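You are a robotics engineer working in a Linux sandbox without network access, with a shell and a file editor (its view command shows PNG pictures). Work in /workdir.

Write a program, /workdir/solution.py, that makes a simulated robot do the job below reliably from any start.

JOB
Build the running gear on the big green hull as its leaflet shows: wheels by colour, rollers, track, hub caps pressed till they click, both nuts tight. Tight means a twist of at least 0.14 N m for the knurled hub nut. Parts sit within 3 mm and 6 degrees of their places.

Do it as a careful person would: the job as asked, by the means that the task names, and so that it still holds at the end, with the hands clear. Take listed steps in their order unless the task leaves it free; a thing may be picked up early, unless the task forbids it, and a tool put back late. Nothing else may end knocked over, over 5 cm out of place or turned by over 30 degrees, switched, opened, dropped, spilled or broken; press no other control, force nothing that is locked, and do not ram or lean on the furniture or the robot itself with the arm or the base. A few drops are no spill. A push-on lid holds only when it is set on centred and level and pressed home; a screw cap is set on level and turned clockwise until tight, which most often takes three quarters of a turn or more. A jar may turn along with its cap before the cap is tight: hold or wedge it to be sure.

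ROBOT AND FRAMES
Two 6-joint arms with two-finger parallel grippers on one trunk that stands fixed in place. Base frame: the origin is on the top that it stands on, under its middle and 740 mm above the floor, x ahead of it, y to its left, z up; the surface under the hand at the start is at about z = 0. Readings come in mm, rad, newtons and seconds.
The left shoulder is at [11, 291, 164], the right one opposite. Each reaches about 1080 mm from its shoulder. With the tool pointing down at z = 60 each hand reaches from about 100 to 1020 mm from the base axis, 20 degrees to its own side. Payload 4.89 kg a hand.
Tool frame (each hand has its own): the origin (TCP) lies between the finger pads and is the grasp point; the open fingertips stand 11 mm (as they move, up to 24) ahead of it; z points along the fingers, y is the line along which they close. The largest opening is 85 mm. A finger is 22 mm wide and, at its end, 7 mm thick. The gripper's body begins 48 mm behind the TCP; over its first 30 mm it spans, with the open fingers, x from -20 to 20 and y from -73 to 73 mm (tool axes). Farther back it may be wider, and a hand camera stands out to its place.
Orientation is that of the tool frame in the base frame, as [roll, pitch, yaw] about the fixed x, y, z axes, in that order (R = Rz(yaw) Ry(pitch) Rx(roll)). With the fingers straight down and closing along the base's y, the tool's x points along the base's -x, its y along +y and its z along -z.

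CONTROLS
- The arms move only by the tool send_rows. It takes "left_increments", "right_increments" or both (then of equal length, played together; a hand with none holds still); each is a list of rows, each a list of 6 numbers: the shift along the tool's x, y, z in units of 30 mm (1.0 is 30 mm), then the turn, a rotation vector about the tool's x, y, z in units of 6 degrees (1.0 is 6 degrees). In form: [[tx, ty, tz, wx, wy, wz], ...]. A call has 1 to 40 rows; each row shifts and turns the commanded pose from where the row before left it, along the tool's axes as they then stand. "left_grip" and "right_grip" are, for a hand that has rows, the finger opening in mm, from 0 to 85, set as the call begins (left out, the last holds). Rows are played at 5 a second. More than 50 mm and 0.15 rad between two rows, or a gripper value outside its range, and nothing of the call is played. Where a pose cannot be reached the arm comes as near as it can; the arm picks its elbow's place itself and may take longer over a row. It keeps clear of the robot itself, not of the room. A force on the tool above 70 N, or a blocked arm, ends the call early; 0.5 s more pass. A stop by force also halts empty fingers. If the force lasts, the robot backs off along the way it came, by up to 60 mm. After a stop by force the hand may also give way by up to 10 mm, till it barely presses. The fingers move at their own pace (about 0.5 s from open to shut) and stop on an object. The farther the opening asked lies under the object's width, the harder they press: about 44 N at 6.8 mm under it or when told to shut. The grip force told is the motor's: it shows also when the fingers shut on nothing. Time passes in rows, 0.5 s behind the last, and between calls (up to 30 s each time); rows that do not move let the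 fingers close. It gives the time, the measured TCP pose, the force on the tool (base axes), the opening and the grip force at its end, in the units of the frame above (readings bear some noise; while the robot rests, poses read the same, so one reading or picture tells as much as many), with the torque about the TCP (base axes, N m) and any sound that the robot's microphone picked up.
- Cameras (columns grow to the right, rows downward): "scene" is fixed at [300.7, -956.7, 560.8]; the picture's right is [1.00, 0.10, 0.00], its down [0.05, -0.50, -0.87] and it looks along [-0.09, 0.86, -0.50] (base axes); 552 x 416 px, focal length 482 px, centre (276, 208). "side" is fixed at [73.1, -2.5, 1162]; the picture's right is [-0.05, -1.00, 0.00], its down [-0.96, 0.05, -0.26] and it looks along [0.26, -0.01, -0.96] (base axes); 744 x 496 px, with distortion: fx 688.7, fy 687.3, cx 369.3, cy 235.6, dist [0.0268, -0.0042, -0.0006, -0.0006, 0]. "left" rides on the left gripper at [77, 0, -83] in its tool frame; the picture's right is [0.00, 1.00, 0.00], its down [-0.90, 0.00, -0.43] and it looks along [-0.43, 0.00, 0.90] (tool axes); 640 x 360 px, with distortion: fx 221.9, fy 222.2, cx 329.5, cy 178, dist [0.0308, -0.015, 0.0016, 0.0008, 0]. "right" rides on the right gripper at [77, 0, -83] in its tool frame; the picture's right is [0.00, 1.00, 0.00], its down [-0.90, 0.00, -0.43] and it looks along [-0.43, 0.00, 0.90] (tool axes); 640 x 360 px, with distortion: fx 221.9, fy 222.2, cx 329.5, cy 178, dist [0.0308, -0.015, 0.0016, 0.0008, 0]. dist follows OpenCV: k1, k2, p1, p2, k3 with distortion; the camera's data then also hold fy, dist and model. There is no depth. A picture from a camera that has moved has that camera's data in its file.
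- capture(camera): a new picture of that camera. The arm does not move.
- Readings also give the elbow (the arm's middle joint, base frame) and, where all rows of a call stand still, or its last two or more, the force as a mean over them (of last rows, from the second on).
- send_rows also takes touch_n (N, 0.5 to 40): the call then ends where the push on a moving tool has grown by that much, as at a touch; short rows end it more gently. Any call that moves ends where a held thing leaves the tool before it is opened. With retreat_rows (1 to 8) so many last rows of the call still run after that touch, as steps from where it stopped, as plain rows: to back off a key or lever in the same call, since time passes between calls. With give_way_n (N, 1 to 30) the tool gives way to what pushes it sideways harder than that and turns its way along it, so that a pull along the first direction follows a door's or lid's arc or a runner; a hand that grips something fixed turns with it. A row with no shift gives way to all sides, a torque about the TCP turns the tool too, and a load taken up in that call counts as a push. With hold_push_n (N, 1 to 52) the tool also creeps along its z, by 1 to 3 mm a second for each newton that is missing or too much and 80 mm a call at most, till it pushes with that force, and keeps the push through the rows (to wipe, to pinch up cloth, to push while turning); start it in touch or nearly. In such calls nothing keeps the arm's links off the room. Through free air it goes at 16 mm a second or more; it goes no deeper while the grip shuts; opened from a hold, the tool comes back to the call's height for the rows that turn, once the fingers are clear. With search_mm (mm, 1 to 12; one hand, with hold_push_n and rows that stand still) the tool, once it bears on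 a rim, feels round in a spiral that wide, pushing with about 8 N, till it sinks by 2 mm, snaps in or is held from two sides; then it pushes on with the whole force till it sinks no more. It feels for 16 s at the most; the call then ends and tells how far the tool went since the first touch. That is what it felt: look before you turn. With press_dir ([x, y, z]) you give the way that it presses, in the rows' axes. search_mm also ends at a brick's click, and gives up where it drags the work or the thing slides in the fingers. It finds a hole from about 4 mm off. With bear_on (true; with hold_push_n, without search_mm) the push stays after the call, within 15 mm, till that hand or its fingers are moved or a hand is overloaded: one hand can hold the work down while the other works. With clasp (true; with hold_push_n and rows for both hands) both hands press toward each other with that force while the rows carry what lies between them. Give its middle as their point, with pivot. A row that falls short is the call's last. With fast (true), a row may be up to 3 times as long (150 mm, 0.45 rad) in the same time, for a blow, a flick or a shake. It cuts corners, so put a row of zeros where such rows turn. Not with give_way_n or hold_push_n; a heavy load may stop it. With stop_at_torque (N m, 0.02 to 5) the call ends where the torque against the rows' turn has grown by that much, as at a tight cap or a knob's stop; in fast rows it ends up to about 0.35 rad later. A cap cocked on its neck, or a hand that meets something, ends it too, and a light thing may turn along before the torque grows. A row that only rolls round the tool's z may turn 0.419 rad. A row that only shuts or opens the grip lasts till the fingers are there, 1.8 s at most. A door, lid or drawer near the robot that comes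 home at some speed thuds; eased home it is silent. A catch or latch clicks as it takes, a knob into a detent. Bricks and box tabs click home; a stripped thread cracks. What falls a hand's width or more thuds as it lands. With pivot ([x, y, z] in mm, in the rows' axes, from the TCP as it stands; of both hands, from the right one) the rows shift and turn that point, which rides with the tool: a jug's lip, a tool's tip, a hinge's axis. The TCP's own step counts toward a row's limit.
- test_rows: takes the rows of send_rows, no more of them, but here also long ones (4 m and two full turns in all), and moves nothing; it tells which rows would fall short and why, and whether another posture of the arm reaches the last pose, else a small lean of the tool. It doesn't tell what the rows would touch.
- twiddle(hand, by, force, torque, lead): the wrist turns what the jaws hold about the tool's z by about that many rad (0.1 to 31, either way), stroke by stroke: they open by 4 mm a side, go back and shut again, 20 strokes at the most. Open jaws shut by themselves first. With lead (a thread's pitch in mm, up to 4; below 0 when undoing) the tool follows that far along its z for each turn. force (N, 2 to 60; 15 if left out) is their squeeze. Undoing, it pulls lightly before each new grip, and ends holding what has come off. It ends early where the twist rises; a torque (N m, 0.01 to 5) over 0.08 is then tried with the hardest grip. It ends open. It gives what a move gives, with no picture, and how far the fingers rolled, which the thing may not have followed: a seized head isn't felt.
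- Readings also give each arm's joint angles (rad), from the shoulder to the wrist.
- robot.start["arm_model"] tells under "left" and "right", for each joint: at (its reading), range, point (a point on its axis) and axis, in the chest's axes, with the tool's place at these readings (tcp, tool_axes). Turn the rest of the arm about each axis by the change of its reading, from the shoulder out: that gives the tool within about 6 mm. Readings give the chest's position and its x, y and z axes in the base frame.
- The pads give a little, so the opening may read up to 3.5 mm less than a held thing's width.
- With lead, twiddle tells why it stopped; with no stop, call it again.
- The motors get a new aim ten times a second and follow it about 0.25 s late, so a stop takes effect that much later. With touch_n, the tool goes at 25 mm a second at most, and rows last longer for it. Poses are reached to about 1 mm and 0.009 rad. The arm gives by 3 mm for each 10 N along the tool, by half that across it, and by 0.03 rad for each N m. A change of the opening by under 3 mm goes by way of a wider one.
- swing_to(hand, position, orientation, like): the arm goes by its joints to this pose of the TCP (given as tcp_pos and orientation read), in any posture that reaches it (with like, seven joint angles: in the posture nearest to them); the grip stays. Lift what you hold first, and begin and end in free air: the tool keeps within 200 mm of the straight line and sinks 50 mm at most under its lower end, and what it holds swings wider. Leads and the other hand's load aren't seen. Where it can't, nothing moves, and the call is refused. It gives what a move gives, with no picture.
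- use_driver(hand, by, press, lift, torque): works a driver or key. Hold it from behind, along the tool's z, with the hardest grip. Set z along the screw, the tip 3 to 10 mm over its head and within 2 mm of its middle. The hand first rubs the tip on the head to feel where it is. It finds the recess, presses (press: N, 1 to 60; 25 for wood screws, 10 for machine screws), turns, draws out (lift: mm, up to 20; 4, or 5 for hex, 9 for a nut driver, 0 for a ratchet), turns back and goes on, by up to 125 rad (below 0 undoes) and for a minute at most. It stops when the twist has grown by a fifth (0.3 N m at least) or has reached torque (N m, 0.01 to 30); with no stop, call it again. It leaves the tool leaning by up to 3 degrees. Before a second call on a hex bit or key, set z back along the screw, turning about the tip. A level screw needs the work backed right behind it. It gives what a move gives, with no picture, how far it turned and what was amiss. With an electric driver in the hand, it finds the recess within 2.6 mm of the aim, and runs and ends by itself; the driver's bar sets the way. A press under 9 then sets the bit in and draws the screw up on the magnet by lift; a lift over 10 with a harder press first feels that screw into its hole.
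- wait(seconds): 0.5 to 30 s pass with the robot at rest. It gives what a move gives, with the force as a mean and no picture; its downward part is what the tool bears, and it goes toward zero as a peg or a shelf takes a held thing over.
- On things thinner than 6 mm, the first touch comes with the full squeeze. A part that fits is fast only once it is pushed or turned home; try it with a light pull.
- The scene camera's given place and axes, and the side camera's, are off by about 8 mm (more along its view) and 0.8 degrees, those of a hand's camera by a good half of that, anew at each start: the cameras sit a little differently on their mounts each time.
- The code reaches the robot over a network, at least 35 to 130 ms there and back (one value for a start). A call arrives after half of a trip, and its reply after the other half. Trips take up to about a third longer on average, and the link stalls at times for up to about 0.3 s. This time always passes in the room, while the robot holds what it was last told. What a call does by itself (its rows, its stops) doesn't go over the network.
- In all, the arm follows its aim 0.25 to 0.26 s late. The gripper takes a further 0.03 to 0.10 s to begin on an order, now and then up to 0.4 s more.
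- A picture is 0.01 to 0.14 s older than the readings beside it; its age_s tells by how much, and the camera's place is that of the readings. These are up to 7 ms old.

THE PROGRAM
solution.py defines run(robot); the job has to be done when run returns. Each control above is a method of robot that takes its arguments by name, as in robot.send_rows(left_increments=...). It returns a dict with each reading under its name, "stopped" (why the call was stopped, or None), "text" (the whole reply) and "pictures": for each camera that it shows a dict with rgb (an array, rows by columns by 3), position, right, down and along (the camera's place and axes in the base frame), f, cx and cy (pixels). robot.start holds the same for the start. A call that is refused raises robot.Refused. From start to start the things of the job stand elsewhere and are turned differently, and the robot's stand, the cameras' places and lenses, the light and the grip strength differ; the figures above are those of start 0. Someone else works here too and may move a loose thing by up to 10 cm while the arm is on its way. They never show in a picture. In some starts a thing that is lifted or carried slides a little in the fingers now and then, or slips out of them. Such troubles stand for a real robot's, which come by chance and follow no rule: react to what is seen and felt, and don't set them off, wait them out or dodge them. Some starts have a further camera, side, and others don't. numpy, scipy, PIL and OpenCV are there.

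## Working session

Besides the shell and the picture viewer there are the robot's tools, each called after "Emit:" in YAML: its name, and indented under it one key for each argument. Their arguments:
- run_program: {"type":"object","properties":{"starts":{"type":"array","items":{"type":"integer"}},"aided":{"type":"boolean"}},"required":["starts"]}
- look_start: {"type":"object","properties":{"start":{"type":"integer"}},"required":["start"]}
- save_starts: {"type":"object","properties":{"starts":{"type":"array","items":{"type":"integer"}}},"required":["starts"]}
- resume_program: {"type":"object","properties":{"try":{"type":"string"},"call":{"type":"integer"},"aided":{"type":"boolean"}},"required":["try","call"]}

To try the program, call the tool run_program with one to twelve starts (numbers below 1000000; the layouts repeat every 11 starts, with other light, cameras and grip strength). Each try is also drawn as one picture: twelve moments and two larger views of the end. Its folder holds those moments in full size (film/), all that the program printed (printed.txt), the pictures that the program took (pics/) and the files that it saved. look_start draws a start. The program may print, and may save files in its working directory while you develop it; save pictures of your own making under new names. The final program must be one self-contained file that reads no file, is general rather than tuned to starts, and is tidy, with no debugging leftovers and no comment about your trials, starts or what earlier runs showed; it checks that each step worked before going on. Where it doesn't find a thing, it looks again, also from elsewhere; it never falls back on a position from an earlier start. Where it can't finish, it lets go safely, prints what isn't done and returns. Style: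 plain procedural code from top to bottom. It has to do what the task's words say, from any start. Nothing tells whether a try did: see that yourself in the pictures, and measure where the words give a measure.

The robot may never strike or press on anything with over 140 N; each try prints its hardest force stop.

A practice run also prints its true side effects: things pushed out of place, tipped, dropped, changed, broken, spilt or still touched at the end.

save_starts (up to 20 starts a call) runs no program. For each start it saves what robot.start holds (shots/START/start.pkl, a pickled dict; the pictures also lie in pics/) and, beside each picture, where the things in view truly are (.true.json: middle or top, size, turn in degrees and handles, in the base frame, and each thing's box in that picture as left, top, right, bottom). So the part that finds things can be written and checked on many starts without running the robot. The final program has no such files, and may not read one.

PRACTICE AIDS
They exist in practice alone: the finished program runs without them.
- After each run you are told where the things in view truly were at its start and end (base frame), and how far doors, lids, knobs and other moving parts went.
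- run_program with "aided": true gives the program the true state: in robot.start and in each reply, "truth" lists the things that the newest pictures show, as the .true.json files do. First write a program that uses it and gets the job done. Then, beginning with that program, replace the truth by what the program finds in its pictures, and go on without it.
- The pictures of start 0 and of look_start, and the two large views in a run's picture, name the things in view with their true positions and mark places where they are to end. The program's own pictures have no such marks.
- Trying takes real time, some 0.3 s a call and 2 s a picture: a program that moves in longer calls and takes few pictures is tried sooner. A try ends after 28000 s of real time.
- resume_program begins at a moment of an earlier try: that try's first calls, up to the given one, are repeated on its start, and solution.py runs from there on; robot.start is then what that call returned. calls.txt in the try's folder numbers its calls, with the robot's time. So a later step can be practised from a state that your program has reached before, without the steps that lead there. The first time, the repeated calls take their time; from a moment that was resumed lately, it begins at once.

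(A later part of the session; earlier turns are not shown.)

```bash
cd /workdir; ls; cp final_v2.py solution.py; wc -l dev/p*.py; cat dev/p1_head.py
```

```text
dev
dev_bak_ctx10
dev_bak_ctx7
dev_bak_ctx8
final_v1.py
final_v2.py
mont.py
pics
runs
shots
solution.py
solution_ctx7_dev.py
start0
v
   91 dev/p1_head.py
  274 dev/p2_geo.py
  521 dev/p3_vis.py
  168 dev/p4_move.py
  745 dev/p5_job.py
 1799 total
"""Builds the running gear on the big green hull in the order of its leaflet.

Lengths are in mm and angles in degrees.  A pose is [x, y, z, yaw, pitch, roll] of the TCP in the base frame, with
all angles zero when the fingers point down.  The hull's frame lies on the table under the middle of its row of road
axles, with y toward the idler.
"""
import cv2
import numpy as np
from scipy.optimize import least_squares
from scipy.spatial.transform import Rotation

# The kit.  Each shape is a stack of cylinders: (radius, bottom, top).
SHAPES = {'wheel': [(20.3, 0, 1.2), (17.2, 1.2, 17.5)], 'roller': [(8, 0, 19)], 'cap': [(8, 0, 10.5)],
          'nut': [(12, 0, 10)]}
# The rims that a camera sees of each shape: (radius, height, side); side 1 is the far half, -1 the near one, 0 both.
RIMS = {'wheel': [(20.3, .4, 0), (15.9, 18.5, 1), (3.3, 20, 0)], 'roller': [(8, 0, -1), (7.3, 19, 1), (5.5, 20, 0)],
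        'cap': [(8, 0, -1), (8, 9.8, 1), (7.8, 9.8, -1)], 'nut': [(11.9, 0, -1), (11.8, 9.8, 1), (3.6, 10, 0)],
        'axle': [(9.2, 148.5, -1), (9.1, 152, 1), (2.2, 179.7, 0)], 'hub': [(17, 170, -1), (7.8, 171, -1)],
        'pin': [(5, 148.5, -1), (5, 152, 1), (2.2, 165, 0)]}
SHAPE_OF = {'wheel': 'wheel', 'dark wheel': 'wheel', 'green wheel': 'wheel', 'tan wheel': 'wheel', 'idler': 'wheel',
            'drive wheel': 'wheel', 'roller': 'roller', 'cap': 'cap', 'nut': 'nut', 'track': 'track'}
WIDTH = {'wheel': 34.4, 'roller': 16, 'cap': 16, 'nut': 24, 'track': 66}
LYING_TILT = {'wheel': 102, 'roller': 90, 'cap': 90, 'nut': 90}
FINGERTIP_HEIGHT = {'wheel': 6, 'roller': 6, 'cap': 2.5, 'nut': 2.5, 'track': 5}
ROAD_AXLES = [(0, 51.2 * k) for k in (2.5, 1.5, .5, -.5, -1.5, -2.5)]
END_AXLES = [(22, 173.5), (22, -173.5)]
ROLLER_PINS = [(31, 102), (31, 0), (31, -102)]
TRACK_MIDDLE = (11, 0)
TRACK_INSIDE, TRACK_OUTSIDE, TRACK_HEIGHT = 18.7, 20.5, 16.7
HULL_OUTLINE = np.array([[48.9, 185.8], [24, 187], [0, 177], [-5, 158], [-5, -150], [3, -172], [23, -187],
                         [48.9, -189.7]])
HULL_TOP, COLLAR_TOP, WHEEL_TOP, AXLE_TOP, PIN_TOP = 147, 152, 172, 180, 165

# The leaflet's steps: (part, place on the hull, height of the part's foot when it is home).
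STEPS = ([(kind, axle, COLLAR_TOP) for kind, axle in zip(['dark wheel', 'green wheel', 'tan wheel'] * 2, ROAD_AXLES)]
         + [('idler', END_AXLES[0], COLLAR_TOP), ('drive wheel', END_AXLES[1], COLLAR_TOP)]
         + [('roller', pin, COLLAR_TOP) for pin in ROLLER_PINS]
         + [('track', TRACK_MIDDLE, COLLAR_TOP + 1.5)]
         + [('cap', axle, WHEEL_TOP + .3) for axle in ROAD_AXLES]
         + [('nut', axle, WHEEL_TOP + .3) for axle in END_AXLES])

# Solid blocks round the hull, in its frame: x, y and z ranges, and the backward lean (x per z).
HULL_BLOCKS = np.array([[-8, 49, -190, 187, 0, 150, 0], [-38, 80, -212, 212, 0, 7, 0], [-33, 49, -204, 204, 0, 30, 0],
                        [49, 62, -140, 140, 0, 65, 0]], float)
BENCH_BLOCKS = np.array([
    [151, 362, -224, 224, 96, 108, 0], [155, 362, 199, 211, 0, 100, 0], [155, 362, -211, -199, 0, 100, 0],
    [84.5, 362, -210, 210, 112, 392, .58], [148, 362, 467, 900, 0, 310, .58], [-43, 110, 488, 900, 0, 8, 0],
    [-35, 102, 500, 880, 0, 75, 0], [-145, -90, 410, 900, 0, 45, 0], [-95, 362, -1400, -558, 0, 163, 0],
    [362, 900, -1400, 1400, 0, 2000, 0], [-900, 900, 1035, 1400, 0, 2000, 0]], float)
TABLE = np.array([[-430, -415], [358, 1035]], float)

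# The robot.
ARM_FOOT = {'right': np.array([60., -420]), 'left': np.array([60., 420])}
OTHER = {'right': 'left', 'left': 'right'}
MIRROR = {'right': 1, 'left': -1}
CAMERA_POST = np.array([[-90, 70, -45, 45, 0, 110, 0], [-250, 30, -25, 25, 0, 1200, 0]], float)
DOWN = np.diag([-1., 1, -1])
CAMERA_PLACE = np.array([77., 0, -83])
CAMERA_AXES = Rotation.from_matrix([[0, -.9028, -.43], [1, 0, 0], [0, -.43, .9028]]).as_matrix()
STILL = [[0.] * 6]

# Where the camera looks from, counted from the hull.
CALIBRATION_POSES = [(30, 60, 270, -75, 0, 0), (40, 0, 280, -35, -10, 0), (40, 0, 270, 0, 0, 25),
                     (70, 0, 330, 0, -25, 0), (40, 0, 270, 0, 0, -25), (40, 0, 280, 35, -10, 0),
                     (30, -60, 270, 75, 0, 0), (60, -135, 220, 0, 10, 0), (60, 0, 220, 0, 10, 0),
                     (60, 135, 220, 0, 10, 0)]
TABLE_POSES = [(30, 250, 330, 0, -20, 0), (30, 320, 300, 0, 10, 0), (-100, 300, 300, 0, 10, 0), (-60, 0, 300, 0, 20, 0),
               (60, -300, 300, 0, 10, 0), (100, -280, 300, 0, -10, 0)]
MORE_TABLE_POSES = [(110, -120, 260, 90, 0, 0), (110, 120, 260, -90, 0, 0), (-150, -150, 220, 60, 20, 0),
                    (-150, 150, 220, 0, 20, 0), (100, 350, 220, 60, -10, 0), (150, -320, 220, 0, -10, 0)]

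# Ways to grip, the easiest first: hand, pitches, opening beyond the part's width, room that is enough.
GRASP_STYLES = [('right', [0], 18, 8), ('right', range(-20, 31, 10), 14, 7), ('left', [0], 18, 8),
                ('right', range(-30, 51, 10), 11, 6)]
# The grip for a fallen part: leaning so far that the hand can tip it by a quarter turn and still set it down.
TIPPING_STYLE = ('right', [52], 14, 4)
LYING_YAWS = (80, 60, 100, 40, 120, 140)  # how a part that is half tipped may be laid down

HOVER = 60  # distance from a grip at which the part is checked once more
FRONT_LANE = -90  # x in the hull's frame along which parts are carried
RELEASE = 8  # how much wider the fingers open to let go
SLIDE = 10  # how far a part may shift in the fingers
NUT_YAW = 130  # the hand's yaw before it turns a nut on
NUT_STARTED = 177.5  # height of a nut's foot once it has taken the thread
NUT_TORQUES = (.19, .19, .19, .18, .17, .16, .16)  # N m asked for in each round of tightening; .14 is tight


class Trouble(Exception):
    """A step did not go as it should."""
```

```bash
cd /workdir; cat dev/p2_geo.py
```

```text
# ---------------------------------------------------------------- geometry

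def unit(v):
    return v / np.maximum(np.linalg.norm(v, axis=-1, keepdims=True), 1e-9)


def wrap(degrees):
    return (degrees + 180) % 360 - 180


def all_of(*values):
    """Every combination of the values, one to a row."""
    return np.stack(np.meshgrid(*values, indexing='ij'), -1).reshape(-1, len(values)).astype(float)


def turn(axis, degrees):
    return Rotation.from_euler(axis, degrees, degrees=True).as_matrix()


def tool_axes(poses):
    return turn('ZYX', np.asarray(poses, float)[..., 3:6]) @ DOWN


def to_base(frame, points):
    """Points given in a frame (x, y, yaw) on the table, in the base frame."""
    points = np.array(points, float)
    points[..., :2] = points[..., :2] @ turn('z', frame[2])[:2, :2].T + frame[:2]
    return points


def to_frame(frame, points):
    """Points given in the base frame, in a frame (x, y, yaw) on the table."""
    points = np.array(points, float)
    points[..., :2] = (points[..., :2] - frame[:2]) @ turn('z', frame[2])[:2, :2]
    return points


def track_line(radius, spacing):
    """Points and directions along the track at this distance from the axles, about the track's middle."""
    corners = np.array([END_AXLES[1], END_AXLES[0], ROAD_AXLES[0], ROAD_AXLES[-1]]) - TRACK_MIDDLE
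    angles = np.radians(np.arange(-1e-3, 360, 1.))
    normals = np.c_[np.cos(angles), np.sin(angles)]
    loop = corners[(normals @ corners.T).argmax(1)] + radius * normals
    length = np.r_[0, np.cumsum(np.linalg.norm(np.diff(loop, axis=0), axis=1))]
    at = np.arange(0, length[-1], spacing)
    points, ahead = (np.c_[np.interp(s, length, loop[:, 0]), np.interp(s, length, loop[:, 1]), 0 * s]
                     for s in (at, at + .2))
    return points, unit(ahead - points)


def make_thing(kind, at, yaw=0, tilt=0):
    """A part at a place.  Its tilt is 0 where it stands upright and 180 where it is upside down."""
    return dict(kind=kind, at=np.array(at, float), yaw=yaw, tilt=tilt)


def is_lying(thing):
    return 0 < thing['tilt'] < 180


def width_of(thing, by_ends=False):
    """The width at which the fingers meet a thing from its sides, or a lying one from its ends."""
    shape = SHAPE_OF[thing['kind']]
    if by_ends:
        return SHAPES[shape][-1][2]
    return 2 * SHAPES[shape][0][0] if thing['tilt'] else WIDTH[shape]


def rim_points(thing):
    """Points round the rims of a round part as it rests on the table."""
    shape, angles = SHAPES[SHAPE_OF[thing['kind']]], np.radians(np.arange(0, 360, 15))
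    points = np.vstack([np.c_[radius * np.cos(angles), radius * np.sin(angles), 0 * angles + z - shape[-1][2] / 2]
                        for radius, low, high in shape for z in (low, high)])
    points = points @ turn('ZY', [thing['yaw'], thing['tilt']]).T
    return thing['at'] + points - [0, 0, points[:, 2].min()]


def middle_height(thing):
    return rim_points(thing)[:, 2].max() / 2


def posts_of(thing):
    """A thing as upright cylinders: x, y, radius, bottom, top."""
    shape, (x, y, z) = SHAPE_OF[thing['kind']], thing['at']
    if thing['tilt']:
        points = rim_points(thing)
        return [[x, y, np.linalg.norm(points[:, :2] - [x, y], axis=1).max(), z, points[:, 2].max()]]
    if shape == 'track':
        points = to_base(np.array([x, y, thing['yaw']]), track_line(TRACK_OUTSIDE, 5)[0])
        return [[px, py, 2, z, z + TRACK_HEIGHT] for px, py, _ in points]
    return [[x, y, radius, z + low, z + high] for radius, low, high in SHAPES[shape]]


def hull_posts(job):
    """The hull's pins and collars and what is fitted on them."""
    posts = []
    for places, collar, top in ((ROAD_AXLES + END_AXLES, 9, AXLE_TOP), (ROLLER_PINS, 5, PIN_TOP)):
        for x, y in to_base(job['hull'], places):
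            posts += [[x, y, 2.5, COLLAR_TOP, top - .5], [x, y, collar, HULL_TOP, COLLAR_TOP]]
    for step in job['fitted']:
        posts += posts_of(at_home(job, step))
    return posts


def at_home(job, step):
    kind, place, height = step
    return make_thing(kind, to_base(job['hull'], [*place, height]), job['hull'][2])


def block_distance(blocks, points):
    """Signed distance of points to the nearest of the blocks."""
    x, y, z = (points[..., k, None] for k in range(3))
    x = x - blocks[:, 6] * z
    dx = np.maximum(blocks[:, 0] - x, x - blocks[:, 1]) / np.hypot(1, blocks[:, 6])
    dy = np.maximum(blocks[:, 2] - y, y - blocks[:, 3])
    dz = np.maximum(blocks[:, 4] - z, z - blocks[:, 5])
    outside = np.sqrt(np.maximum(dx, 0) ** 2 + np.maximum(dy, 0) ** 2 + np.maximum(dz, 0) ** 2)
    return (outside + np.minimum(np.maximum(np.maximum(dx, dy), dz), 0)).min(-1)


def furniture_distance(job, points):
    """Signed distance of points to the hull, the things round it and the camera's post."""
    distance = block_distance(CAMERA_POST, points)
    if job['hull'] is not None:
        distance = np.minimum(distance, block_distance(HULL_BLOCKS, to_frame(job['hull'], points)))
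        distance = np.minimum(distance, block_distance(BENCH_BLOCKS, to_frame(job['bench'], points)))
    return distance


def post_distance(posts, points):
    """Signed distance of points to the nearest of the upright cylinders."""
    across = np.hypot(points[..., 0, None] - posts[:, 0], points[..., 1, None] - posts[:, 1]) - posts[:, 2]
    along = np.maximum(posts[:, 3] - points[..., 2, None], points[..., 2, None] - posts[:, 4])
    outside = np.hypot(np.maximum(across, 0), np.maximum(along, 0))
    return (outside + np.minimum(np.maximum(across, along), 0)).min(-1, initial=99)


# ---------------------------------------------------------------- the robot's body

def fingertip(gap):
    """How far the fingertips stand ahead of the TCP at this opening."""
    return np.sqrt(57.5 ** 2 - (gap / 2 - 5.5) ** 2) - 33


def gripper_balls(gap):
    """The gripper and its camera as balls in the tool frame: x, y, z, radius."""
    tip, half = fingertip(gap), gap / 2
    finger = [[x, half + 3.5, tip - back, 3.5] for x in (-8, 0, 8) for back in (3.5, 18, 33)]
    finger += [[x, half + 9.5, tip - back, 4] for x in (-5, 5) for back in (9, 20, 32)]
    knuckle = 56 + gap / 6 - gap ** 2 / 900, -63 - .28 * gap
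    for side in (-1, 1):
        finger += [[8 * side, half + 16, tip - 46, 6.5]]
        finger += list(np.linspace([9 * side, half + 26.2, tip - 51, 7], [9 * side, *knuckle, 6.5], 7))
        finger += list(np.linspace([9 * side, half + 8, tip - 46, 7], [12 * side, 13, -78, 8], 3))
    body = [[28 * np.cos(a), 28 * np.sin(a), -110, 10] for a in np.radians(np.arange(0, 360, 45))]
    body += [[0, 0, z, 39] for z in (-135, -165, -195)] + [[0, 0, -68, 19], [48, 0, -117, 8], [63, 0, -110, 8]]
    body += [[81 + x, y, -100 + z, 7] for x, z in ((9.5, -3), (3, 9), (-9, 3), (-3, -9)) for y in (-9, 0, 9)]
    body += [[-44, y, z, 10] for y in (-9, 9) for z in (-95, -112)]
    return np.vstack([finger, np.array(finger) * [1, -1, 1, 1], body])


def arm_balls(hand, poses):
    """For each pose: the balls of forearm and wrist, those of foot and upper arm, and the reserve of reach."""
    mirror = np.array([1, MIRROR[hand], 1])
    axes, up = tool_axes(poses) * mirror[:, None], np.array([0, 0, 1.])
    foot, along = np.tile(np.r_[ARM_FOOT['right'], 0], (len(poses), 1)), axes[:, :, 2]
    wrist3 = poses[:, :3] * mirror - 242 * along
    out = wrist3 - foot
    radius = np.hypot(out[:, 0], out[:, 1])
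    pan = np.arctan2(out[:, 1], out[:, 0]) - np.arcsin(134 / np.maximum(radius, 134))
    ahead, side = np.c_[np.cos(pan), np.sin(pan), 0 * pan], np.c_[-np.sin(pan), np.cos(pan), 0 * pan]
    link = unit(np.cross(along, side))
    wrist2 = wrist3 - 100 * link
    wrist1, root = wrist2 - 127 * side, foot + 164 * up
    far, high = ((wrist1 - root) * ahead).sum(1), wrist1[:, 2] - 164
    span = np.hypot(far, high)
    lift = np.arctan2(high, far) + np.arccos(np.clip((425 ** 2 - 392 ** 2 + span ** 2) / (850 * span), -1, 1))
    upper = 425 * (np.cos(lift)[:, None] * ahead + np.sin(lift)[:, None] * up)
    shoulder, elbow = root + 138 * side, root + upper + 7 * side
    nominal = np.degrees(pan) - poses[:, 3] * mirror[1]
    spin = np.degrees(np.arctan2((axes[:, :, 0] * np.cross(link, along)).sum(1), -(axes[:, :, 0] * link).sum(1)))
    spin = nominal + wrap(spin - nominal)
    reserve = np.min([radius - 170, 800 - span, span - 150, 170 - abs(spin), 120 - abs(np.degrees(pan)),
                      72 - np.degrees(np.arcsin(abs((along * side).sum(1))))], axis=0)

    def chain(*rods):
        balls = [np.c_[(a + (b - a) * s) * mirror, np.full(len(poses), r)]
                 for a, b, r, count in rods for s in np.linspace(0, 1, count)]
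        return np.stack(balls, 1)

    outer = chain((wrist3 - 28 * along, wrist3, 46, 2), (wrist2 - 28 * link, wrist3 - 40 * link, 46, 3),
                  (wrist1 - 32 * side, wrist2 - 45 * side, 51, 3), (wrist1, elbow, 45, 9))
    inner = chain((foot + 30 * up, foot + 90 * up, 85, 2), (root, shoulder + 15 * side, 64, 4),
                  (shoulder, shoulder + upper, 50, 9), (elbow, shoulder + upper + 15 * side, 62, 3))
    return outer, inner, reserve


def within_reach(points, others, reach):
    """Which points lie this near the box round the others."""
    low, high = others.min(0, initial=np.inf) - reach, others.max(0, initial=-np.inf) + reach
    return ((points > low) & (points < high)).all(-1)


def ball_distance(balls, others):
    """For each pose, the least distance between two sets of balls."""
    a, b = balls[..., :3], others[..., :3]
    square = (a * a).sum(2)[:, :, None] + (b * b).sum(2)[:, None] - 2 * a @ b.transpose(0, 2, 1)
    return (np.sqrt(abs(square)) - balls[:, :, None, 3] - others[:, None, :, 3]).min((1, 2))


def placed(poses, balls):
    centres = poses[:, None, :3] + np.einsum('kij,nj->kni', tool_axes(poses), balls[:, :3])
    return np.concatenate([centres, np.broadcast_to(balls[:, 3:], centres.shape[:2] + (1,))], 2)


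def read_pose(reading, hand):
    """The measured pose, its yaw counted on through the wrist's turn."""
    axes = turn('xyz', np.degrees(reading[hand + '_orientation']))
    yaw, pitch, roll = Rotation.from_matrix(axes @ DOWN).as_euler('ZYX', degrees=True)
    joints = np.degrees(reading[hand + '_joint angles'])
    by_joints = (joints[0] - joints[-1]) * MIRROR[hand]
    return np.r_[reading[hand + '_tcp_pos'], by_joints + wrap(yaw - by_joints), pitch, roll]


def rest_pose(job, hand):
    """Where an arm waits, turned away from the work."""
    if hand == 'right':
        return np.array([330, -720, 420, 0, 0, 0.])
    wall = job['bench'][1] + TABLE[1, 1] if job['hull'] is not None else 520
    return np.array([400, min(wall - 280, 640), 420, 0, 0, 0.])


def load_balls(held):
    """A held thing as balls in the tool frame."""
    posts = np.array(posts_of(make_thing(held['kind'], [0, 0, 0])))
    posts = posts[::4] + [0, 0, 7, 0, 0] if held['kind'] == 'track' else posts[-1:]
    centres = np.c_[posts[:, :2], np.maximum(posts[:, 2], posts[:, 4] / 2)]
    return np.c_[(centres - held['pose'][:3]) @ tool_axes(held['pose']), posts[:, 2]]


def clearance(job, hand, poses, gap, aim=None, held=None):
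    """The least room round the arm and what it holds at each pose; below zero where it collides or cannot reach."""
    poses = np.atleast_2d(np.array(poses, float))
    if len(poses) > 200:
        return np.concatenate([clearance(job, hand, half, gap, aim, held) for half in np.array_split(poses, 2)])
    outer, inner, reserve = arm_balls(hand, poses)
    room = np.where(reserve > 0, 99., reserve - 99)
    poses, outer, inner = poses[reserve > 0], outer[reserve > 0], inner[reserve > 0]
    if not len(poses):
        return room
    gripper = placed(poses, gripper_balls(gap))
    bulk = np.concatenate([gripper[:, gripper[0, :, 3] >= 8], outer], 1)
    least = (bulk[..., 2] - bulk[..., 3]).min(1)
    if held:
        gripper = np.concatenate([gripper, placed(poses, load_balls(held))], 1)
    moving = np.concatenate([gripper, outer], 1)
    least = np.minimum(least, (furniture_distance(job, moving[..., :3]) - moving[..., 3]).min(1))
    least = np.minimum(least, ball_distance(moving[:, :-12], inner) - 10)
    other = read_pose(job['now'], OTHER[hand]) if hand == job['hand'] else rest_pose(job, OTHER[hand])
    other = np.concatenate([placed(other[None], gripper_balls(85)), *arm_balls(OTHER[hand], other[None])[:2]], 1)
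    least = np.minimum(least, ball_distance(moving, other) - 20)
    loose = [post for thing in job['loose'] if thing is not aim for post in posts_of(thing)]
    loose += [np.subtract(post, [0, 0, 4, 0, 4]) for post in (posts_of(aim) if aim else []) if post[4] - post[3] > 5]
    for posts in (loose, hull_posts(job) if job['hull'] is not None else []):
        posts = np.reshape(posts, (-1, 5))
        near = within_reach(moving[..., :3], posts[:, [0, 1, 4]], moving[..., 3:] + [45, 45, 30])
        if near.any():
            posts = posts[within_reach(posts[:, :2], moving[near][:, :2], 90)]
            apart = np.full(near.shape, 99.)
            apart[near] = post_distance(posts, moving[near][:, :3]) - moving[near][:, 3]
            least = np.minimum(least, apart.min(1))
    room[reserve > 0] = np.minimum(least, 99)
    return room
```

```bash
cd /workdir; cat dev/p4_move.py
```

```text
# ---------------------------------------------------------------- moving

def act(job, control, **arguments):
    """Calls a control of the robot and keeps what it reads and hears."""
    try:
        job['now'] = getattr(job['robot'], control)(**arguments)
    except job['robot'].Refused as refusal:
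        raise Trouble('the robot refused a move (%s)' % refusal)
    job['heard'] += str(job['now'].get('heard') or '')
    return job['now']


def pose_now(job):
    return read_pose(job['now'], job['hand'])


def gap_now(job):
    return min(job['now'][job['hand'] + '_finger_gap'], 85)


def raised(pose, height):
    return pose + [0, 0, height, 0, 0, 0]


def poses_along(hand, corners, stride):
    """Poses from corner to corner; the long legs swing round the arm's foot."""
    poses = [corners[0]]
    for a, b in zip(corners, corners[1:]):
        ends = [complex(*(corner[:2] - ARM_FOOT[hand])) for corner in (a, b)]
        radius, angle, long = np.abs(ends), np.angle(ends), np.linalg.norm(b[:2] - a[:2]) > 200
        across = np.hypot(np.ptp(radius), radius.max() * np.ptp(angle)) if long else np.linalg.norm(b[:2] - a[:2])
        count = max(np.hypot(across, b[2] - a[2]) / stride, abs(b[3:] - a[3:]).sum() / min(7.5, stride / 2), 1)
        count = int(np.ceil(count)) + 1
        leg = np.linspace(a, b, count)
        if long:
            arc = np.linspace(*radius, count) * np.exp(1j * np.linspace(*angle, count))
            leg[:, :2] = ARM_FOOT[hand] + np.c_[arc.real, arc.imag]
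        poses += list(leg[1:])
    return np.array(poses)


def rows_along(poses):
    """The rows of send_rows that lead through these poses."""
    axes = tool_axes(poses)
    shifts = np.einsum('kji,kj->ki', axes[:-1], np.diff(poses[:, :3], axis=0)) / 30
    turns = Rotation.from_matrix(axes[:-1].transpose(0, 2, 1) @ axes[1:]).as_rotvec(degrees=True) / 6
    return np.c_[shifts, turns].tolist()


def play(job, rows, grip=None, **options):
    """Plays the rows on the working hand.  Returns why they were stopped, or None."""
    if grip is not None:
        options[job['hand'] + '_grip'] = float(np.clip(grip, 0, 85))
    for first in range(0, len(rows), 40):
        if act(job, 'send_rows', **{job['hand'] + '_increments': rows[first:first + 40]}, **options)['stopped']:
            break
    if job['held'] and gap_now(job) < job['held']['width'] - 6:
        kind, job['held'] = job['held']['kind'], None
        raise Trouble('the %s slipped out of the fingers' % kind)
    return job['now']['stopped']


def glide(job, goal, stride=30, grip=None, **options):
    """Moves straight to a pose near by.  Returns why it was stopped, or None."""
    return play(job, rows_along(poses_along(job['hand'], [pose_now(job), goal], stride)) + STILL, grip, **options)


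def settle(job, goal, tolerance):
    """Corrects the last millimetres that the arm stands off a pose."""
    for _ in range(4):
        miss = abs(pose_now(job) - goal)
        if np.linalg.norm(miss[:2]) < tolerance and miss[2] < 1.2 and miss[3:].max() < .25:
            break
        play(job, rows_along(poses_along(job['hand'], [pose_now(job), goal], 30)) + STILL * 2)


def set_grip(job, gap):
    play(job, STILL * 2, gap)


def ways(start, goal, via):
    """The corners of ways from start to goal: those by the corners asked for, then the simplest first."""
    if via:
        yield [start, *via, goal]
        yield [start, raised(start, max(0, via[0][2] - start[2])), *via, goal]
    yield [start, goal]
    for height in (120, 230, 280, 340, 420, 500):
        up, over = (raised(pose, max(0, height - pose[2])) for pose in (start, goal))
        yield [start, up, over, goal]
        yield [start, up, np.r_[over[:3], up[3:]], over, goal]
        yield [start, up, np.r_[up[:3], over[3:]], over, goal]
    for shift in all_of([0, 25, -25, 50], [-90, 90, -180, 180, 0], [0], [0], [0], [0]):
        low = [pose + shift * (pose[2] < 200) for pose in (start, goal)]
        up, over = (raised(pose, max(0, 250 - pose[2])) for pose in low)
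        yield [start, low[0], up, over, low[1], goal]
    chance = np.random.default_rng(0)
    for _ in range(60):
        height = chance.uniform(240, 520)
        up, over = (raised(pose, max(0, height - pose[2]) * chance.integers(2)) for pose in (start, goal))
        middle = np.r_[(start[:2] + goal[:2]) / 2 + chance.normal(0, 120, 2), height,
                       start[3] + (goal[3] - start[3]) * chance.uniform(), 0, 0]
        yield [start, up, middle, over, goal]


def route(job, goal, gap, via):
    """The poses of a free way to the goal, or None."""
    hand, start, best = job['hand'], pose_now(job), (20 if job['held'] else 8, None)
    for corners in ways(start, goal, via):
        poses = poses_along(hand, corners, 16)
        room = clearance(job, hand, poses, gap, held=job['held'])
        if room[-1] < 1:
            return None
        ends = [min(room[k], 20) + .12 * np.linalg.norm(poses[:, :3] - poses[k, :3], axis=1) for k in (0, -1)]
        wanted = np.minimum(25, np.minimum(*ends))
        lack = (wanted - room).max() + 99 * (room.min() < min(room[0], 3) - 2)
        if lack < best[0]:
            poses = poses_along(hand, corners, 40 if lack < 8 else 16)
            if in_reach(job, poses):
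                best = (lack, poses)
        if best[0] < 2:
            break
    return best[1]


def in_reach(job, poses):
    """Whether the robot itself finds that it can follow these poses."""
    picks = np.unique(np.linspace(0, len(poses) - 1, min(len(poses), 41)).round().astype(int))
    try:
        reply = job['robot'].test_rows(**{job['hand'] + '_increments': rows_along(poses[picks])})
    except job['robot'].Refused:
        return False
    return 'every row is in reach' in reply['text']


def travel(job, goal, grip=None, via=()):
    """Takes the working hand to a pose by a free way.  Returns False where there is none."""
    for _ in range(3):
        poses = route(job, goal, gap_now(job) if grip is None else grip, via)
        if poses is None:
            return False
        stopped = play(job, rows_along(poses) + STILL, grip)
        if stopped:
            raise Trouble('the arm was stopped on its way: %s' % stopped)
        if 3 < abs(pose_now(job) - goal).max() < 12:
            glide(job, goal)
        if abs(pose_now(job) - goal).max() < 12:
            return True
        via = ()
    return False


def look(job):
    """A view from the working hand's camera."""
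    hand = job['hand']
    picture = job['robot'].capture(camera=hand)['pictures'][hand]
    view = make_view(picture, job['now'], hand, job['mounts'].get(hand, np.zeros(6)))
    if job['held']:
        view['arms'].append(placed(view['pose'][None], load_balls(job['held']) + [0, 0, 0, 5])[0])
    return mounted(view, view['mount'])


def park(job, hand):
    """Takes an arm to its resting place."""
    job['hand'], rest = hand, rest_pose(job, hand)
    if abs(pose_now(job) - rest).max() > 30 and not travel(job, rest):
        raise Trouble('the %s arm finds no way out of the work' % hand)
```

```bash
cd /workdir; sed -n 1,400p dev/p5_job.py
```

```text
# ---------------------------------------------------------------- looking round

def tour(job, centre, offsets):
    """Views from those of the poses round a centre that the hand can get to."""
    views = []
    for offset in offsets:
        if travel(job, np.r_[centre[:2], 0, 0, 0, 0] + offset, None if job['held'] else 85):
            views.append(look(job))
    return views


def find_hull(job):
    """Finds the hull from high above, and again from straight over it."""
    for y in (-320, -560, -80):
        for view in tour(job, (440, y), [(0, 0, 420, 0, 10, 0)]):
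            guess, match = spot_hull(view)
            for view in tour(job, guess, [(85, 0, 400, 0, 10, 0)] * int(match > .3)):
                hull, match = spot_hull(view)
                hull, share = fit_hull(dict(job, hull=hull), [view], (6, 4, 2))
                if match > .4 and share > .4:
                    job['hull'], job['bench'] = hull, hull if job['bench'] is None else job['bench']
                    return
    raise Trouble('the green hull was not found')


def calibration_tour(job, centre, more=()):
    """Measures how the working hand's camera sits, and returns the views taken for it."""
    views = []
    for height in (0, 40):
        views += tour(job, centre, np.array(CALIBRATION_POSES + list(more)) + [0, 0, height, 0, 0, 0])
        mount = calibrate(views)
        if mount is not None:
            job['mounts'][job['hand']] = mount
            return [mounted(view, mount) for view in views]
    raise Trouble('the %s camera could not be calibrated' % job['hand'])


def survey(job):
    """Finds the hull, calibrates the right camera and maps the loose parts."""
    park(job, 'left')
    job['hand'] = 'right'
    find_hull(job)
    park(job, 'left')
    job['hand'] = 'right'
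    views = calibration_tour(job, job['hull'], TABLE_POSES)
    views.sort(key=lambda view: np.linalg.norm(view['pose'][:3] - np.r_[job['hull'][:2], 0]))
    job['hull'] = place_hull(job, views[:4])[0]
    job['hull'] = job['bench'] = fit_hull(job, views[:8], (2, 1.5))[0]
    for view in views:
        note_parts(job, view)


def take_hand(job, hand):
    """Makes this the working hand, with the other one out of its way."""
    if hand != job['hand']:
        park(job, OTHER[hand])
        job['hand'] = hand
    if hand not in job['mounts']:
        calibration_tour(job, job['hull'] + [-20, 270, 0])


def worth(thing):
    """How much a sighting counts: a good match, seen from near by."""
    return thing['match'] - thing['range'] / 1500


def forget(job, thing):
    job['loose'] = [other for other in job['loose'] if other is not thing]


def suspect_fall(job, kind):
    """Notes that a part of this kind may have fallen over.  Returns whether this is news for its shape."""
    news = SHAPE_OF[kind] not in job['fallen']
    job['fallen'][SHAPE_OF[kind]] = kind
    return news


def is_gone(plan, thing):
    """Whether the plan shows bare table where the thing should be."""
    posts = np.array(posts_of(thing))
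    if thing['kind'] == 'track':
        points = np.c_[posts[:, :2], posts[:, 4] / 2]
    else:
        points = circle_edge(thing['at'] + [0, 0, posts[-1, 4] / 2], 4, np.arange(12.))[:, :3]
    odd, free = (sample(plan[key], plan_cells(plan, points)[None])[0] for key in ('odd', 'free'))
    return (free > .9).sum() >= min(len(points), 30) and odd[free > .9].mean() < .2


def note_parts(job, view):
    """Brings the map of the loose parts up to date with a view, and returns the round parts that it shows."""
    plan = table_plan(job, view)
    if plan is None:
        return []
    job['loose'] = [thing for thing in job['loose'] if not is_gone(plan, thing)]
    band = np.reshape([posts_of(thing) for thing in job['loose'] if thing['kind'] == 'track'], (-1, 5))
    parts = [part for part in see_parts(job, plan) if post_distance(band, part['at']) > 4]
    for part in parts:
        known = [thing for thing in job['loose'] if thing['kind'] != 'track' and overlap(thing, part)]
        for thing in known:
            if SHAPE_OF[thing['kind']] == SHAPE_OF[part['kind']]:
                part['names'] = thing['names'] = part['names'] + thing['names'][:4]
                part['kind'] = thing['kind'] = max(part['names'], key=part['names'].count)
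        if all(worth(part) > worth(thing) for thing in known):
            for thing in known:
                forget(job, thing)
            job['loose'].append(part)
    kinds = [thing['kind'] for thing in job['loose'] + [job['held']] if thing] + [step[0] for step in job['fitted']]
    if 'track' not in kinds and view['place'][2] > 180:
        track = see_track(plan)
        if track:
            job['loose'].append(measure(job, track, [view])[0])
    return parts


def search_table(job, kind):
    """Looks over the table from one place after another until a part of this kind shows."""
    take_hand(job, 'right')
    for offset in TABLE_POSES + MORE_TABLE_POSES:
        for view in tour(job, job['bench'], [offset]):
            note_parts(job, view)
        if any(thing['kind'] == kind for thing in job['loose']):
            return
    raise Trouble('no %s was found' % kind)


# ---------------------------------------------------------------- picking up

def grasp_poses(thing, gap, choices):
    """The poses that grip a thing or, with no gap between the fingers, hold their lowest edge just over its top.

    A choice is yaw, pitch, roll, the offset along the fingers' width, and three numbers that bend the way out away
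    from the fingers' line.
    """
    shape, (yaw, pitch, _, offset) = SHAPE_OF[thing['kind']], choices.T[:4]
    poses = np.c_[np.zeros((len(choices), 3)), choices[:, :3]]
    axes, ahead = tool_axes(poses), np.c_[np.cos(np.radians(yaw)), np.sin(np.radians(yaw)), 0 * yaw]
    if gap:
        tips = thing['at'] + ahead * (offset - 7 * np.clip(pitch / 20, -1, 1))[:, None]
        tips[:, 2] += FINGERTIP_HEIGHT[shape] + 11 * abs(axes[:, 2, 0])
    else:
        tips = thing['at'] + ahead * offset[:, None] + [0, 0, posts_of(thing)[-1][4] + 6]
        tips += np.einsum('kij,kj->ki', axes[:, :, :2], np.clip(10 * axes[:, 2, :2], -1, 1) * [11, 7])
    poses[:, :3] = tips - fingertip(width_of(thing) if gap else 0) * axes[:, :, 2]
    return poses


def rate_grasps(job, thing, hand, gap, choices, count):
    """The most promising of these choices as grasps, best first: much room on the way in and little tilt."""
    poses, lengths = grasp_poses(thing, gap, choices), np.r_[0:60:6, 60:250:12]
    cost = abs(choices) @ [.005, .03, .05, .05, .2, .2, .2] + .02 * np.maximum(-choices[:, 1], 0)
    for blocked in job['blocked']:
        cost += 12 * np.exp(-(((poses - blocked) / [40, 40, 40, 25, 20, 15]) ** 2).sum(1))
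    best = np.argsort(cost - np.minimum(clearance(job, hand, poses, gap, thing), 12))[:count]
    directions = np.c_[unit(choices[best, 4:] - tool_axes(poses[best])[:, :, 2]), np.zeros((len(best), 3))]
    lines = poses[best, None] + lengths[:, None] * directions[:, None]
    rooms, grasps = clearance(job, hand, lines.reshape(-1, 6), gap, thing).reshape(len(best), -1), []
    for k, direction, room in zip(best, directions, rooms):
        free = np.minimum(room, 20) - 99 * (lengths < HOVER)
        least = room[:free.argmax() + 1].min() - (20 - free.max()) / 2
        grasps.append(dict(thing=thing, hand=hand, gap=gap, choice=choices[k], pose=poses[k], direction=direction,
                           length=lengths[free.argmax()], room=least, merit=min(least, 12) - cost[k]))
    return sorted(grasps, key=lambda grasp: -grasp['merit'])


def best_grasp(job, thing, hand, pitches, spare):
    """The best grasp in one style."""
    gap, yaws, offsets = min(85, width_of(thing) + spare), np.arange(-180, 250, 10) * MIRROR[hand], [0]
    if thing['kind'] == 'track':
        choices = all_of(thing['yaw'] + 90 + 180 * np.arange(-3, 3), range(-30, 31, 10), [0], range(-90, 91, 15),
                         [0], [0], [0])
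        return rate_grasps(job, thing, hand, 85, choices, 12)[0]
    if is_lying(thing):
        yaws, offsets = thing['yaw'] + 360 * np.arange(-1, 2), [-6 * (SHAPE_OF[thing['kind']] == 'wheel')]
        if SHAPE_OF[thing['kind']] != 'wheel' and pitches != TIPPING_STYLE[1]:
            yaws, offsets = thing['yaw'] + 90 * np.arange(-4, 4), [-7, 0, 7]
    choices = all_of(yaws, pitches, [0], offsets, [0], [0], [0, 1] if any(pitches) else [0])
    return rate_grasps(job, thing, hand, gap, choices, 30)[0]


def improve(job, press):
    """A press varied by chance, in ever smaller steps, toward more room."""
    chance, thing = np.random.default_rng(len(job['blocked'])), press['thing']
    limits = [360, 80, 30, WIDTH[SHAPE_OF[thing['kind']]] / 4, 2, 2, 2]
    for scale in (1, 1, .7, .7, .5, .3):
        if press['room'] < 7:
            choices = np.clip(press['choice'] + scale * chance.normal(0, [8, 6, 6, 2, .15, .15, .15], (60, 7)),
                              np.negative(limits), limits)
            varied = rate_grasps(job, thing, press['hand'], 0, choices, 16)[0]
            press = max(press, varied, key=lambda press: press['merit'])
    return press


def openness(job, thing, places):
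    """The room that an upright grasp would have if the round part stood at each of these places."""
    gap = WIDTH[SHAPE_OF[thing['kind']]] + 18
    poses = grasp_poses(dict(thing, at=np.zeros(3)), gap, all_of(range(-150, 181, 30), [0], [0], [0]))
    poses = poses + np.c_[places, 0 * places][:, None]
    room = [clearance(job, 'right', raised(poses.reshape(-1, 6), height), gap) for height in (0, 40)]
    return np.minimum(np.min(room, axis=0).reshape(len(places), -1).max(1), 10)


def add_pull(job, press):
    """The press with the pull that brings its part farthest into the open, and the room that this gains."""
    thing, hand, angles = press['thing'], press['hand'], np.radians(np.arange(0, 360, 15))
    job = dict(job, loose=[other for other in job['loose'] if other is not thing])
    pulls = np.c_[np.cos(angles), np.sin(angles), np.zeros((len(angles), 4))][:, None] * np.arange(0, 131, 10)[:, None]
    places, poses = thing['at'] + pulls[..., :3] + [0, 0, 4], (raised(press['pose'], -5) + pulls).reshape(-1, 6)
    posts = np.reshape([post for other in job['loose'] for post in posts_of(other)], (-1, 5))
    apart = np.minimum(furniture_distance(job, places), post_distance(posts, places)) - posts_of(thing)[0][2]
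    room = clearance(job, hand, poses, 0).reshape(apart.shape)
    free = (apart > min(apart[0, 0], 5) - 1) & (room > max(min(room[0, 0], 5) - .5, 1))
    free = np.minimum.accumulate(free & (to_frame(job['bench'], places)[..., 1] > TABLE[0, 1] + 30), axis=1).ravel()
    for out in (10, 25, 40, HOVER):
        free[free] = clearance(job, hand, poses[free] + out * press['direction'], 0) > min(press['room'], 5) - 1
    pulls = np.vstack([np.zeros(6), pulls.reshape(-1, 6)[free]])
    gains = openness(job, thing, thing['at'] + pulls[:, :3]) - np.linalg.norm(pulls, axis=1) / 50
    return dict(press, pull=pulls[gains.argmax()], gain=gains.max() - gains[0])


def plan_pull(job, thing):
    """The best way to press the shut fingertips on a round part and pull it toward the open table, or None."""
    presses = []
    for hand in ('right', 'left'):
        choices = all_of(np.arange(-180, 250, 10) * MIRROR[hand], range(-60, 81, 10), [-30, -15, 0, 15, 30],
                         [0], [0], [0], [0, 1])
        unlike = []
        for press in rate_grasps(job, thing, hand, 0, choices, 150):
            if len(unlike) < 4 and press['room'] > -15 and all(abs(press['choice'] - c).max() > 30 for c in unlike):
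                unlike.append(press['choice'])
                press = add_pull(job, improve(job, press))
                if press['room'] > 1 and press['gain'] > 2:
                    presses.append(press)
                    if press['room'] > 6 and press['gain'] > 10:
                        return press
    return max(presses, key=lambda press: press['merit'] + min(press['gain'], 20) / 5, default=None)


def plan_grasp(job, things):
    """The easiest grasp of any of these things; where all are too tight, a pull that frees one of them."""
    upright, grasps = [thing for thing in things if not thing['tilt']], []
    things = upright or things
    for hand, pitches, spare, enough in GRASP_STYLES if upright else [TIPPING_STYLE] + GRASP_STYLES:
        for thing in things:
            grasps.append(best_grasp(job, thing, hand, pitches, spare))
            if grasps[-1]['room'] >= enough:
                return grasps[-1]
    grasp = max(grasps, key=lambda grasp: grasp['merit'])
    for thing in things:
        can_slide = thing['kind'] != 'track' and (grasp['room'] < 1 or not is_lying(thing))
        press = plan_pull(job, thing) if can_slide else None
        if press and press['room'] > grasp['room']:
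            return press
    if grasp['room'] < 0:
        raise Trouble('there is no room to grip the %s' % things[0]['kind'])
    return grasp


def inspect_track(job, track):
    """The track measured from straight above with the whole of it in the picture, or None if it is not there."""
    for pitch, height in ((25, 130), (25, 200), (10, 260)):
        for yaw in sorted(track['yaw'] + 180 * np.arange(-2, 3), key=lambda yaw: abs(yaw - 30))[:2]:
            pose = np.array([0, 0, height, yaw, pitch, 0.])
            pose[:2] = track['at'][:2] - (tool_axes(pose) @ CAMERA_PLACE)[:2]
            if travel(job, pose, 85):
                view = look(job)
                forget(job, track)
                note_parts(job, view)
                for found in [thing for thing in job['loose'] if thing['kind'] == 'track']:
                    return found if np.linalg.norm(found['at'] - track['at']) < 30 else None
                return None
    return track


def confirm(job, thing):
    """The thing as the camera shows it from just above, or None if it is not there as it was thought to be."""
    view, kind = look(job), thing['kind']
    if kind == 'track':
        seen, share = measure(job, thing, [view], (2, 1.5))
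        return thing if share > .5 and abs(seen['at'] - thing['at']).max() < 2.5 else None
    parts = [part for part in note_parts(job, view) if overlap(part, thing) and part['match'] > .7]
    guesses = parts[:1] if parts and not is_lying(thing) else parts[:1] + [thing]
    seen, share = max((measure(job, guess, [view]) for guess in guesses), key=lambda fit: fit[1])
    if share < .55 and suspect_fall(job, kind):
        return confirm(job, thing)
    job['loose'] = [other for other in job['loose'] if other['kind'] == 'track' or not overlap(other, thing)]
    if not parts and share < .6:
        return None
    if SHAPE_OF[kind] != 'wheel' and seen['kind'] in job['fallen'] and not is_lying(seen):
        seen['tilt'] = 180 * shows_underside(seen, view)
    job['loose'].append(seen)
    turned = seen['tilt'] != thing['tilt'] or is_lying(seen) and abs(wrap(seen['yaw'] - thing['yaw'])) > 25
    return seen if seen['kind'] == kind and np.linalg.norm(seen['at'] - thing['at']) < 6 and not turned else None


def back_out(job):
    """Leaves a narrow place along the line that was noted for it."""
    if job['exit'] is not None:
        glide(job, job['exit'], 15)
    job['exit'] = None


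def go_in(job, grasp, distance):
    """Goes along a grasp's line to this distance from the grip, ready to stop at a touch."""
    goal = grasp['pose'] + distance * grasp['direction']
    if glide(job, goal, 10, touch_n=6) and abs(pose_now(job) - goal).max() > 2.5:
        job['blocked'].append(grasp['pose'])
        raise Trouble('the hand met something on its way to the %s' % grasp['thing']['kind'])


def go_onto(job, grasp):
    """Goes the last stretch of a grasp's line."""
    job['exit'] = grasp['pose'] + grasp['length'] * grasp['direction']
    settle(job, grasp['pose'] + HOVER * grasp['direction'], 1.2)
    go_in(job, grasp, 0)
    settle(job, grasp['pose'], .8)


def pull_out(job, press, pull):
    """Presses the shut fingertips lightly on a part and pulls it over the table.  A roller may topple by it."""
    go_onto(job, press)
    if lower(job, 9, 3, 2):
        push(job, 3, rows_along(np.linspace(pose_now(job), pose_now(job) + pull, 2 + int(np.linalg.norm(pull) / 5))))
        went = (pose_now(job) - press['pose']) * [1, 1, 0, 0, 0, 0]
        dev(job, 'pulled', pull=pull[:2], went=(pose_now(job) - press['pose'])[:3])
        glide(job, press['pose'] + went, 5)
        job['exit'] = press['pose'] + went + HOVER * press['direction']
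        press['thing']['at'] = press['thing']['at'] + went[:3]
    back_out(job)
    if press['thing']['kind'] == 'roller':
        suspect_fall(job, 'roller')
    note_parts(job, look(job))


def reach_for(job, kind):
    """Brings a hand over a part of this kind and returns the grasp, with the part as seen from there."""
    for _ in range(8):
        if not any(thing['kind'] == kind for thing in job['loose']):
            search_table(job, kind)
        things = sorted((thing for thing in job['loose'] if thing['kind'] == kind), key=lambda thing: -worth(thing))
        if kind == 'track':
            take_hand(job, 'right')
            things = [inspect_track(job, things[0])]
            if not things[0]:
                continue
        grasp = plan_grasp(job, things)
        dev(job, 'plan', grasp=grasp)
        take_hand(job, grasp['hand'])
        outside = grasp['pose'] + grasp['length'] * grasp['direction']
        if not (travel(job, outside, grasp['gap']) and in_reach(job, np.linspace(pose_now(job), grasp['pose'], 8))):
            job['blocked'].append(grasp['pose'])
            continue
        job['exit'] = outside
        if grasp['length'] > HOVER:
            go_in(job, grasp, HOVER)
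        seen = confirm(job, grasp['thing'])
        if seen:
            checked = rate_grasps(job, seen, grasp['hand'], grasp['gap'], grasp['choice'][None], 1)[0]
            if checked['room'] > min(grasp['room'] - 1.5, 5):
                if grasp['gap']:
                    return checked
                pull_out(job, checked, grasp['pull'])
        back_out(job)
    raise Trouble('the hand did not get to a %s' % kind)


def pick_up(job, kind):
    """Finds a part of this kind, grips it and lifts it clear."""
    grasp = reach_for(job, kind)
    thing = grasp['thing']
    go_onto(job, grasp)
    pose = pose_now(job)
    set_grip(job, 0)
    forget(job, thing)
    pose = pose_in_hand(thing, pose)
    width = width_of(thing, is_lying(thing) and abs(pose[3]) == 90)
    least = min(width, WIDTH[SHAPE_OF[kind]])
    if not least - 3 < gap_now(job) < width + (3 if thing['tilt'] else 1):
        set_grip(job, grasp['gap'])
        raise Trouble('the fingers did not close on the %s' % kind)
    job['held'] = dict(kind=kind, tilt=thing['tilt'], pose=pose, width=least)
    dev(job, 'shut', grasp=grasp)
    if kind == 'track':
        shifts = all_of([0, -25, 25], [0, -25, 25], [8], [0], [0], [0])
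        lifts = pose + shifts[:, None] + all_of([0], [0], [0, 30, 60], [0], [0], [0])
        room = clearance(job, job['hand'], lifts.reshape(-1, 6), gap_now(job), held=job['held'])
        aside, _, job['exit'] = lifts[np.minimum(room.reshape(len(shifts), -1).min(1), 12).argmax()]
        glide(job, aside, 10)
    back_out(job)
    if thing['tilt'] and grasp['choice'][1] in TIPPING_STYLE[1]:
        job['held'] = tipped(job['held'])


def pose_in_hand(thing, pose):
    """The tool's pose in the frame of a thing that it has just gripped; the fingers centre and square the thing."""
    yaw = 90 * round(wrap(pose[3] - thing['yaw']) / 90) if thing['kind'] == 'track' or is_lying(thing) else 0
    place = to_frame(np.r_[thing['at'][:2], pose[3]], pose[:3]) * [1, 0, 1] - [0, 0, thing['at'][2]]
    return np.r_[to_base(np.array([0, 0, yaw]), place), yaw, pose[4], 0]


def tipped(held):
```

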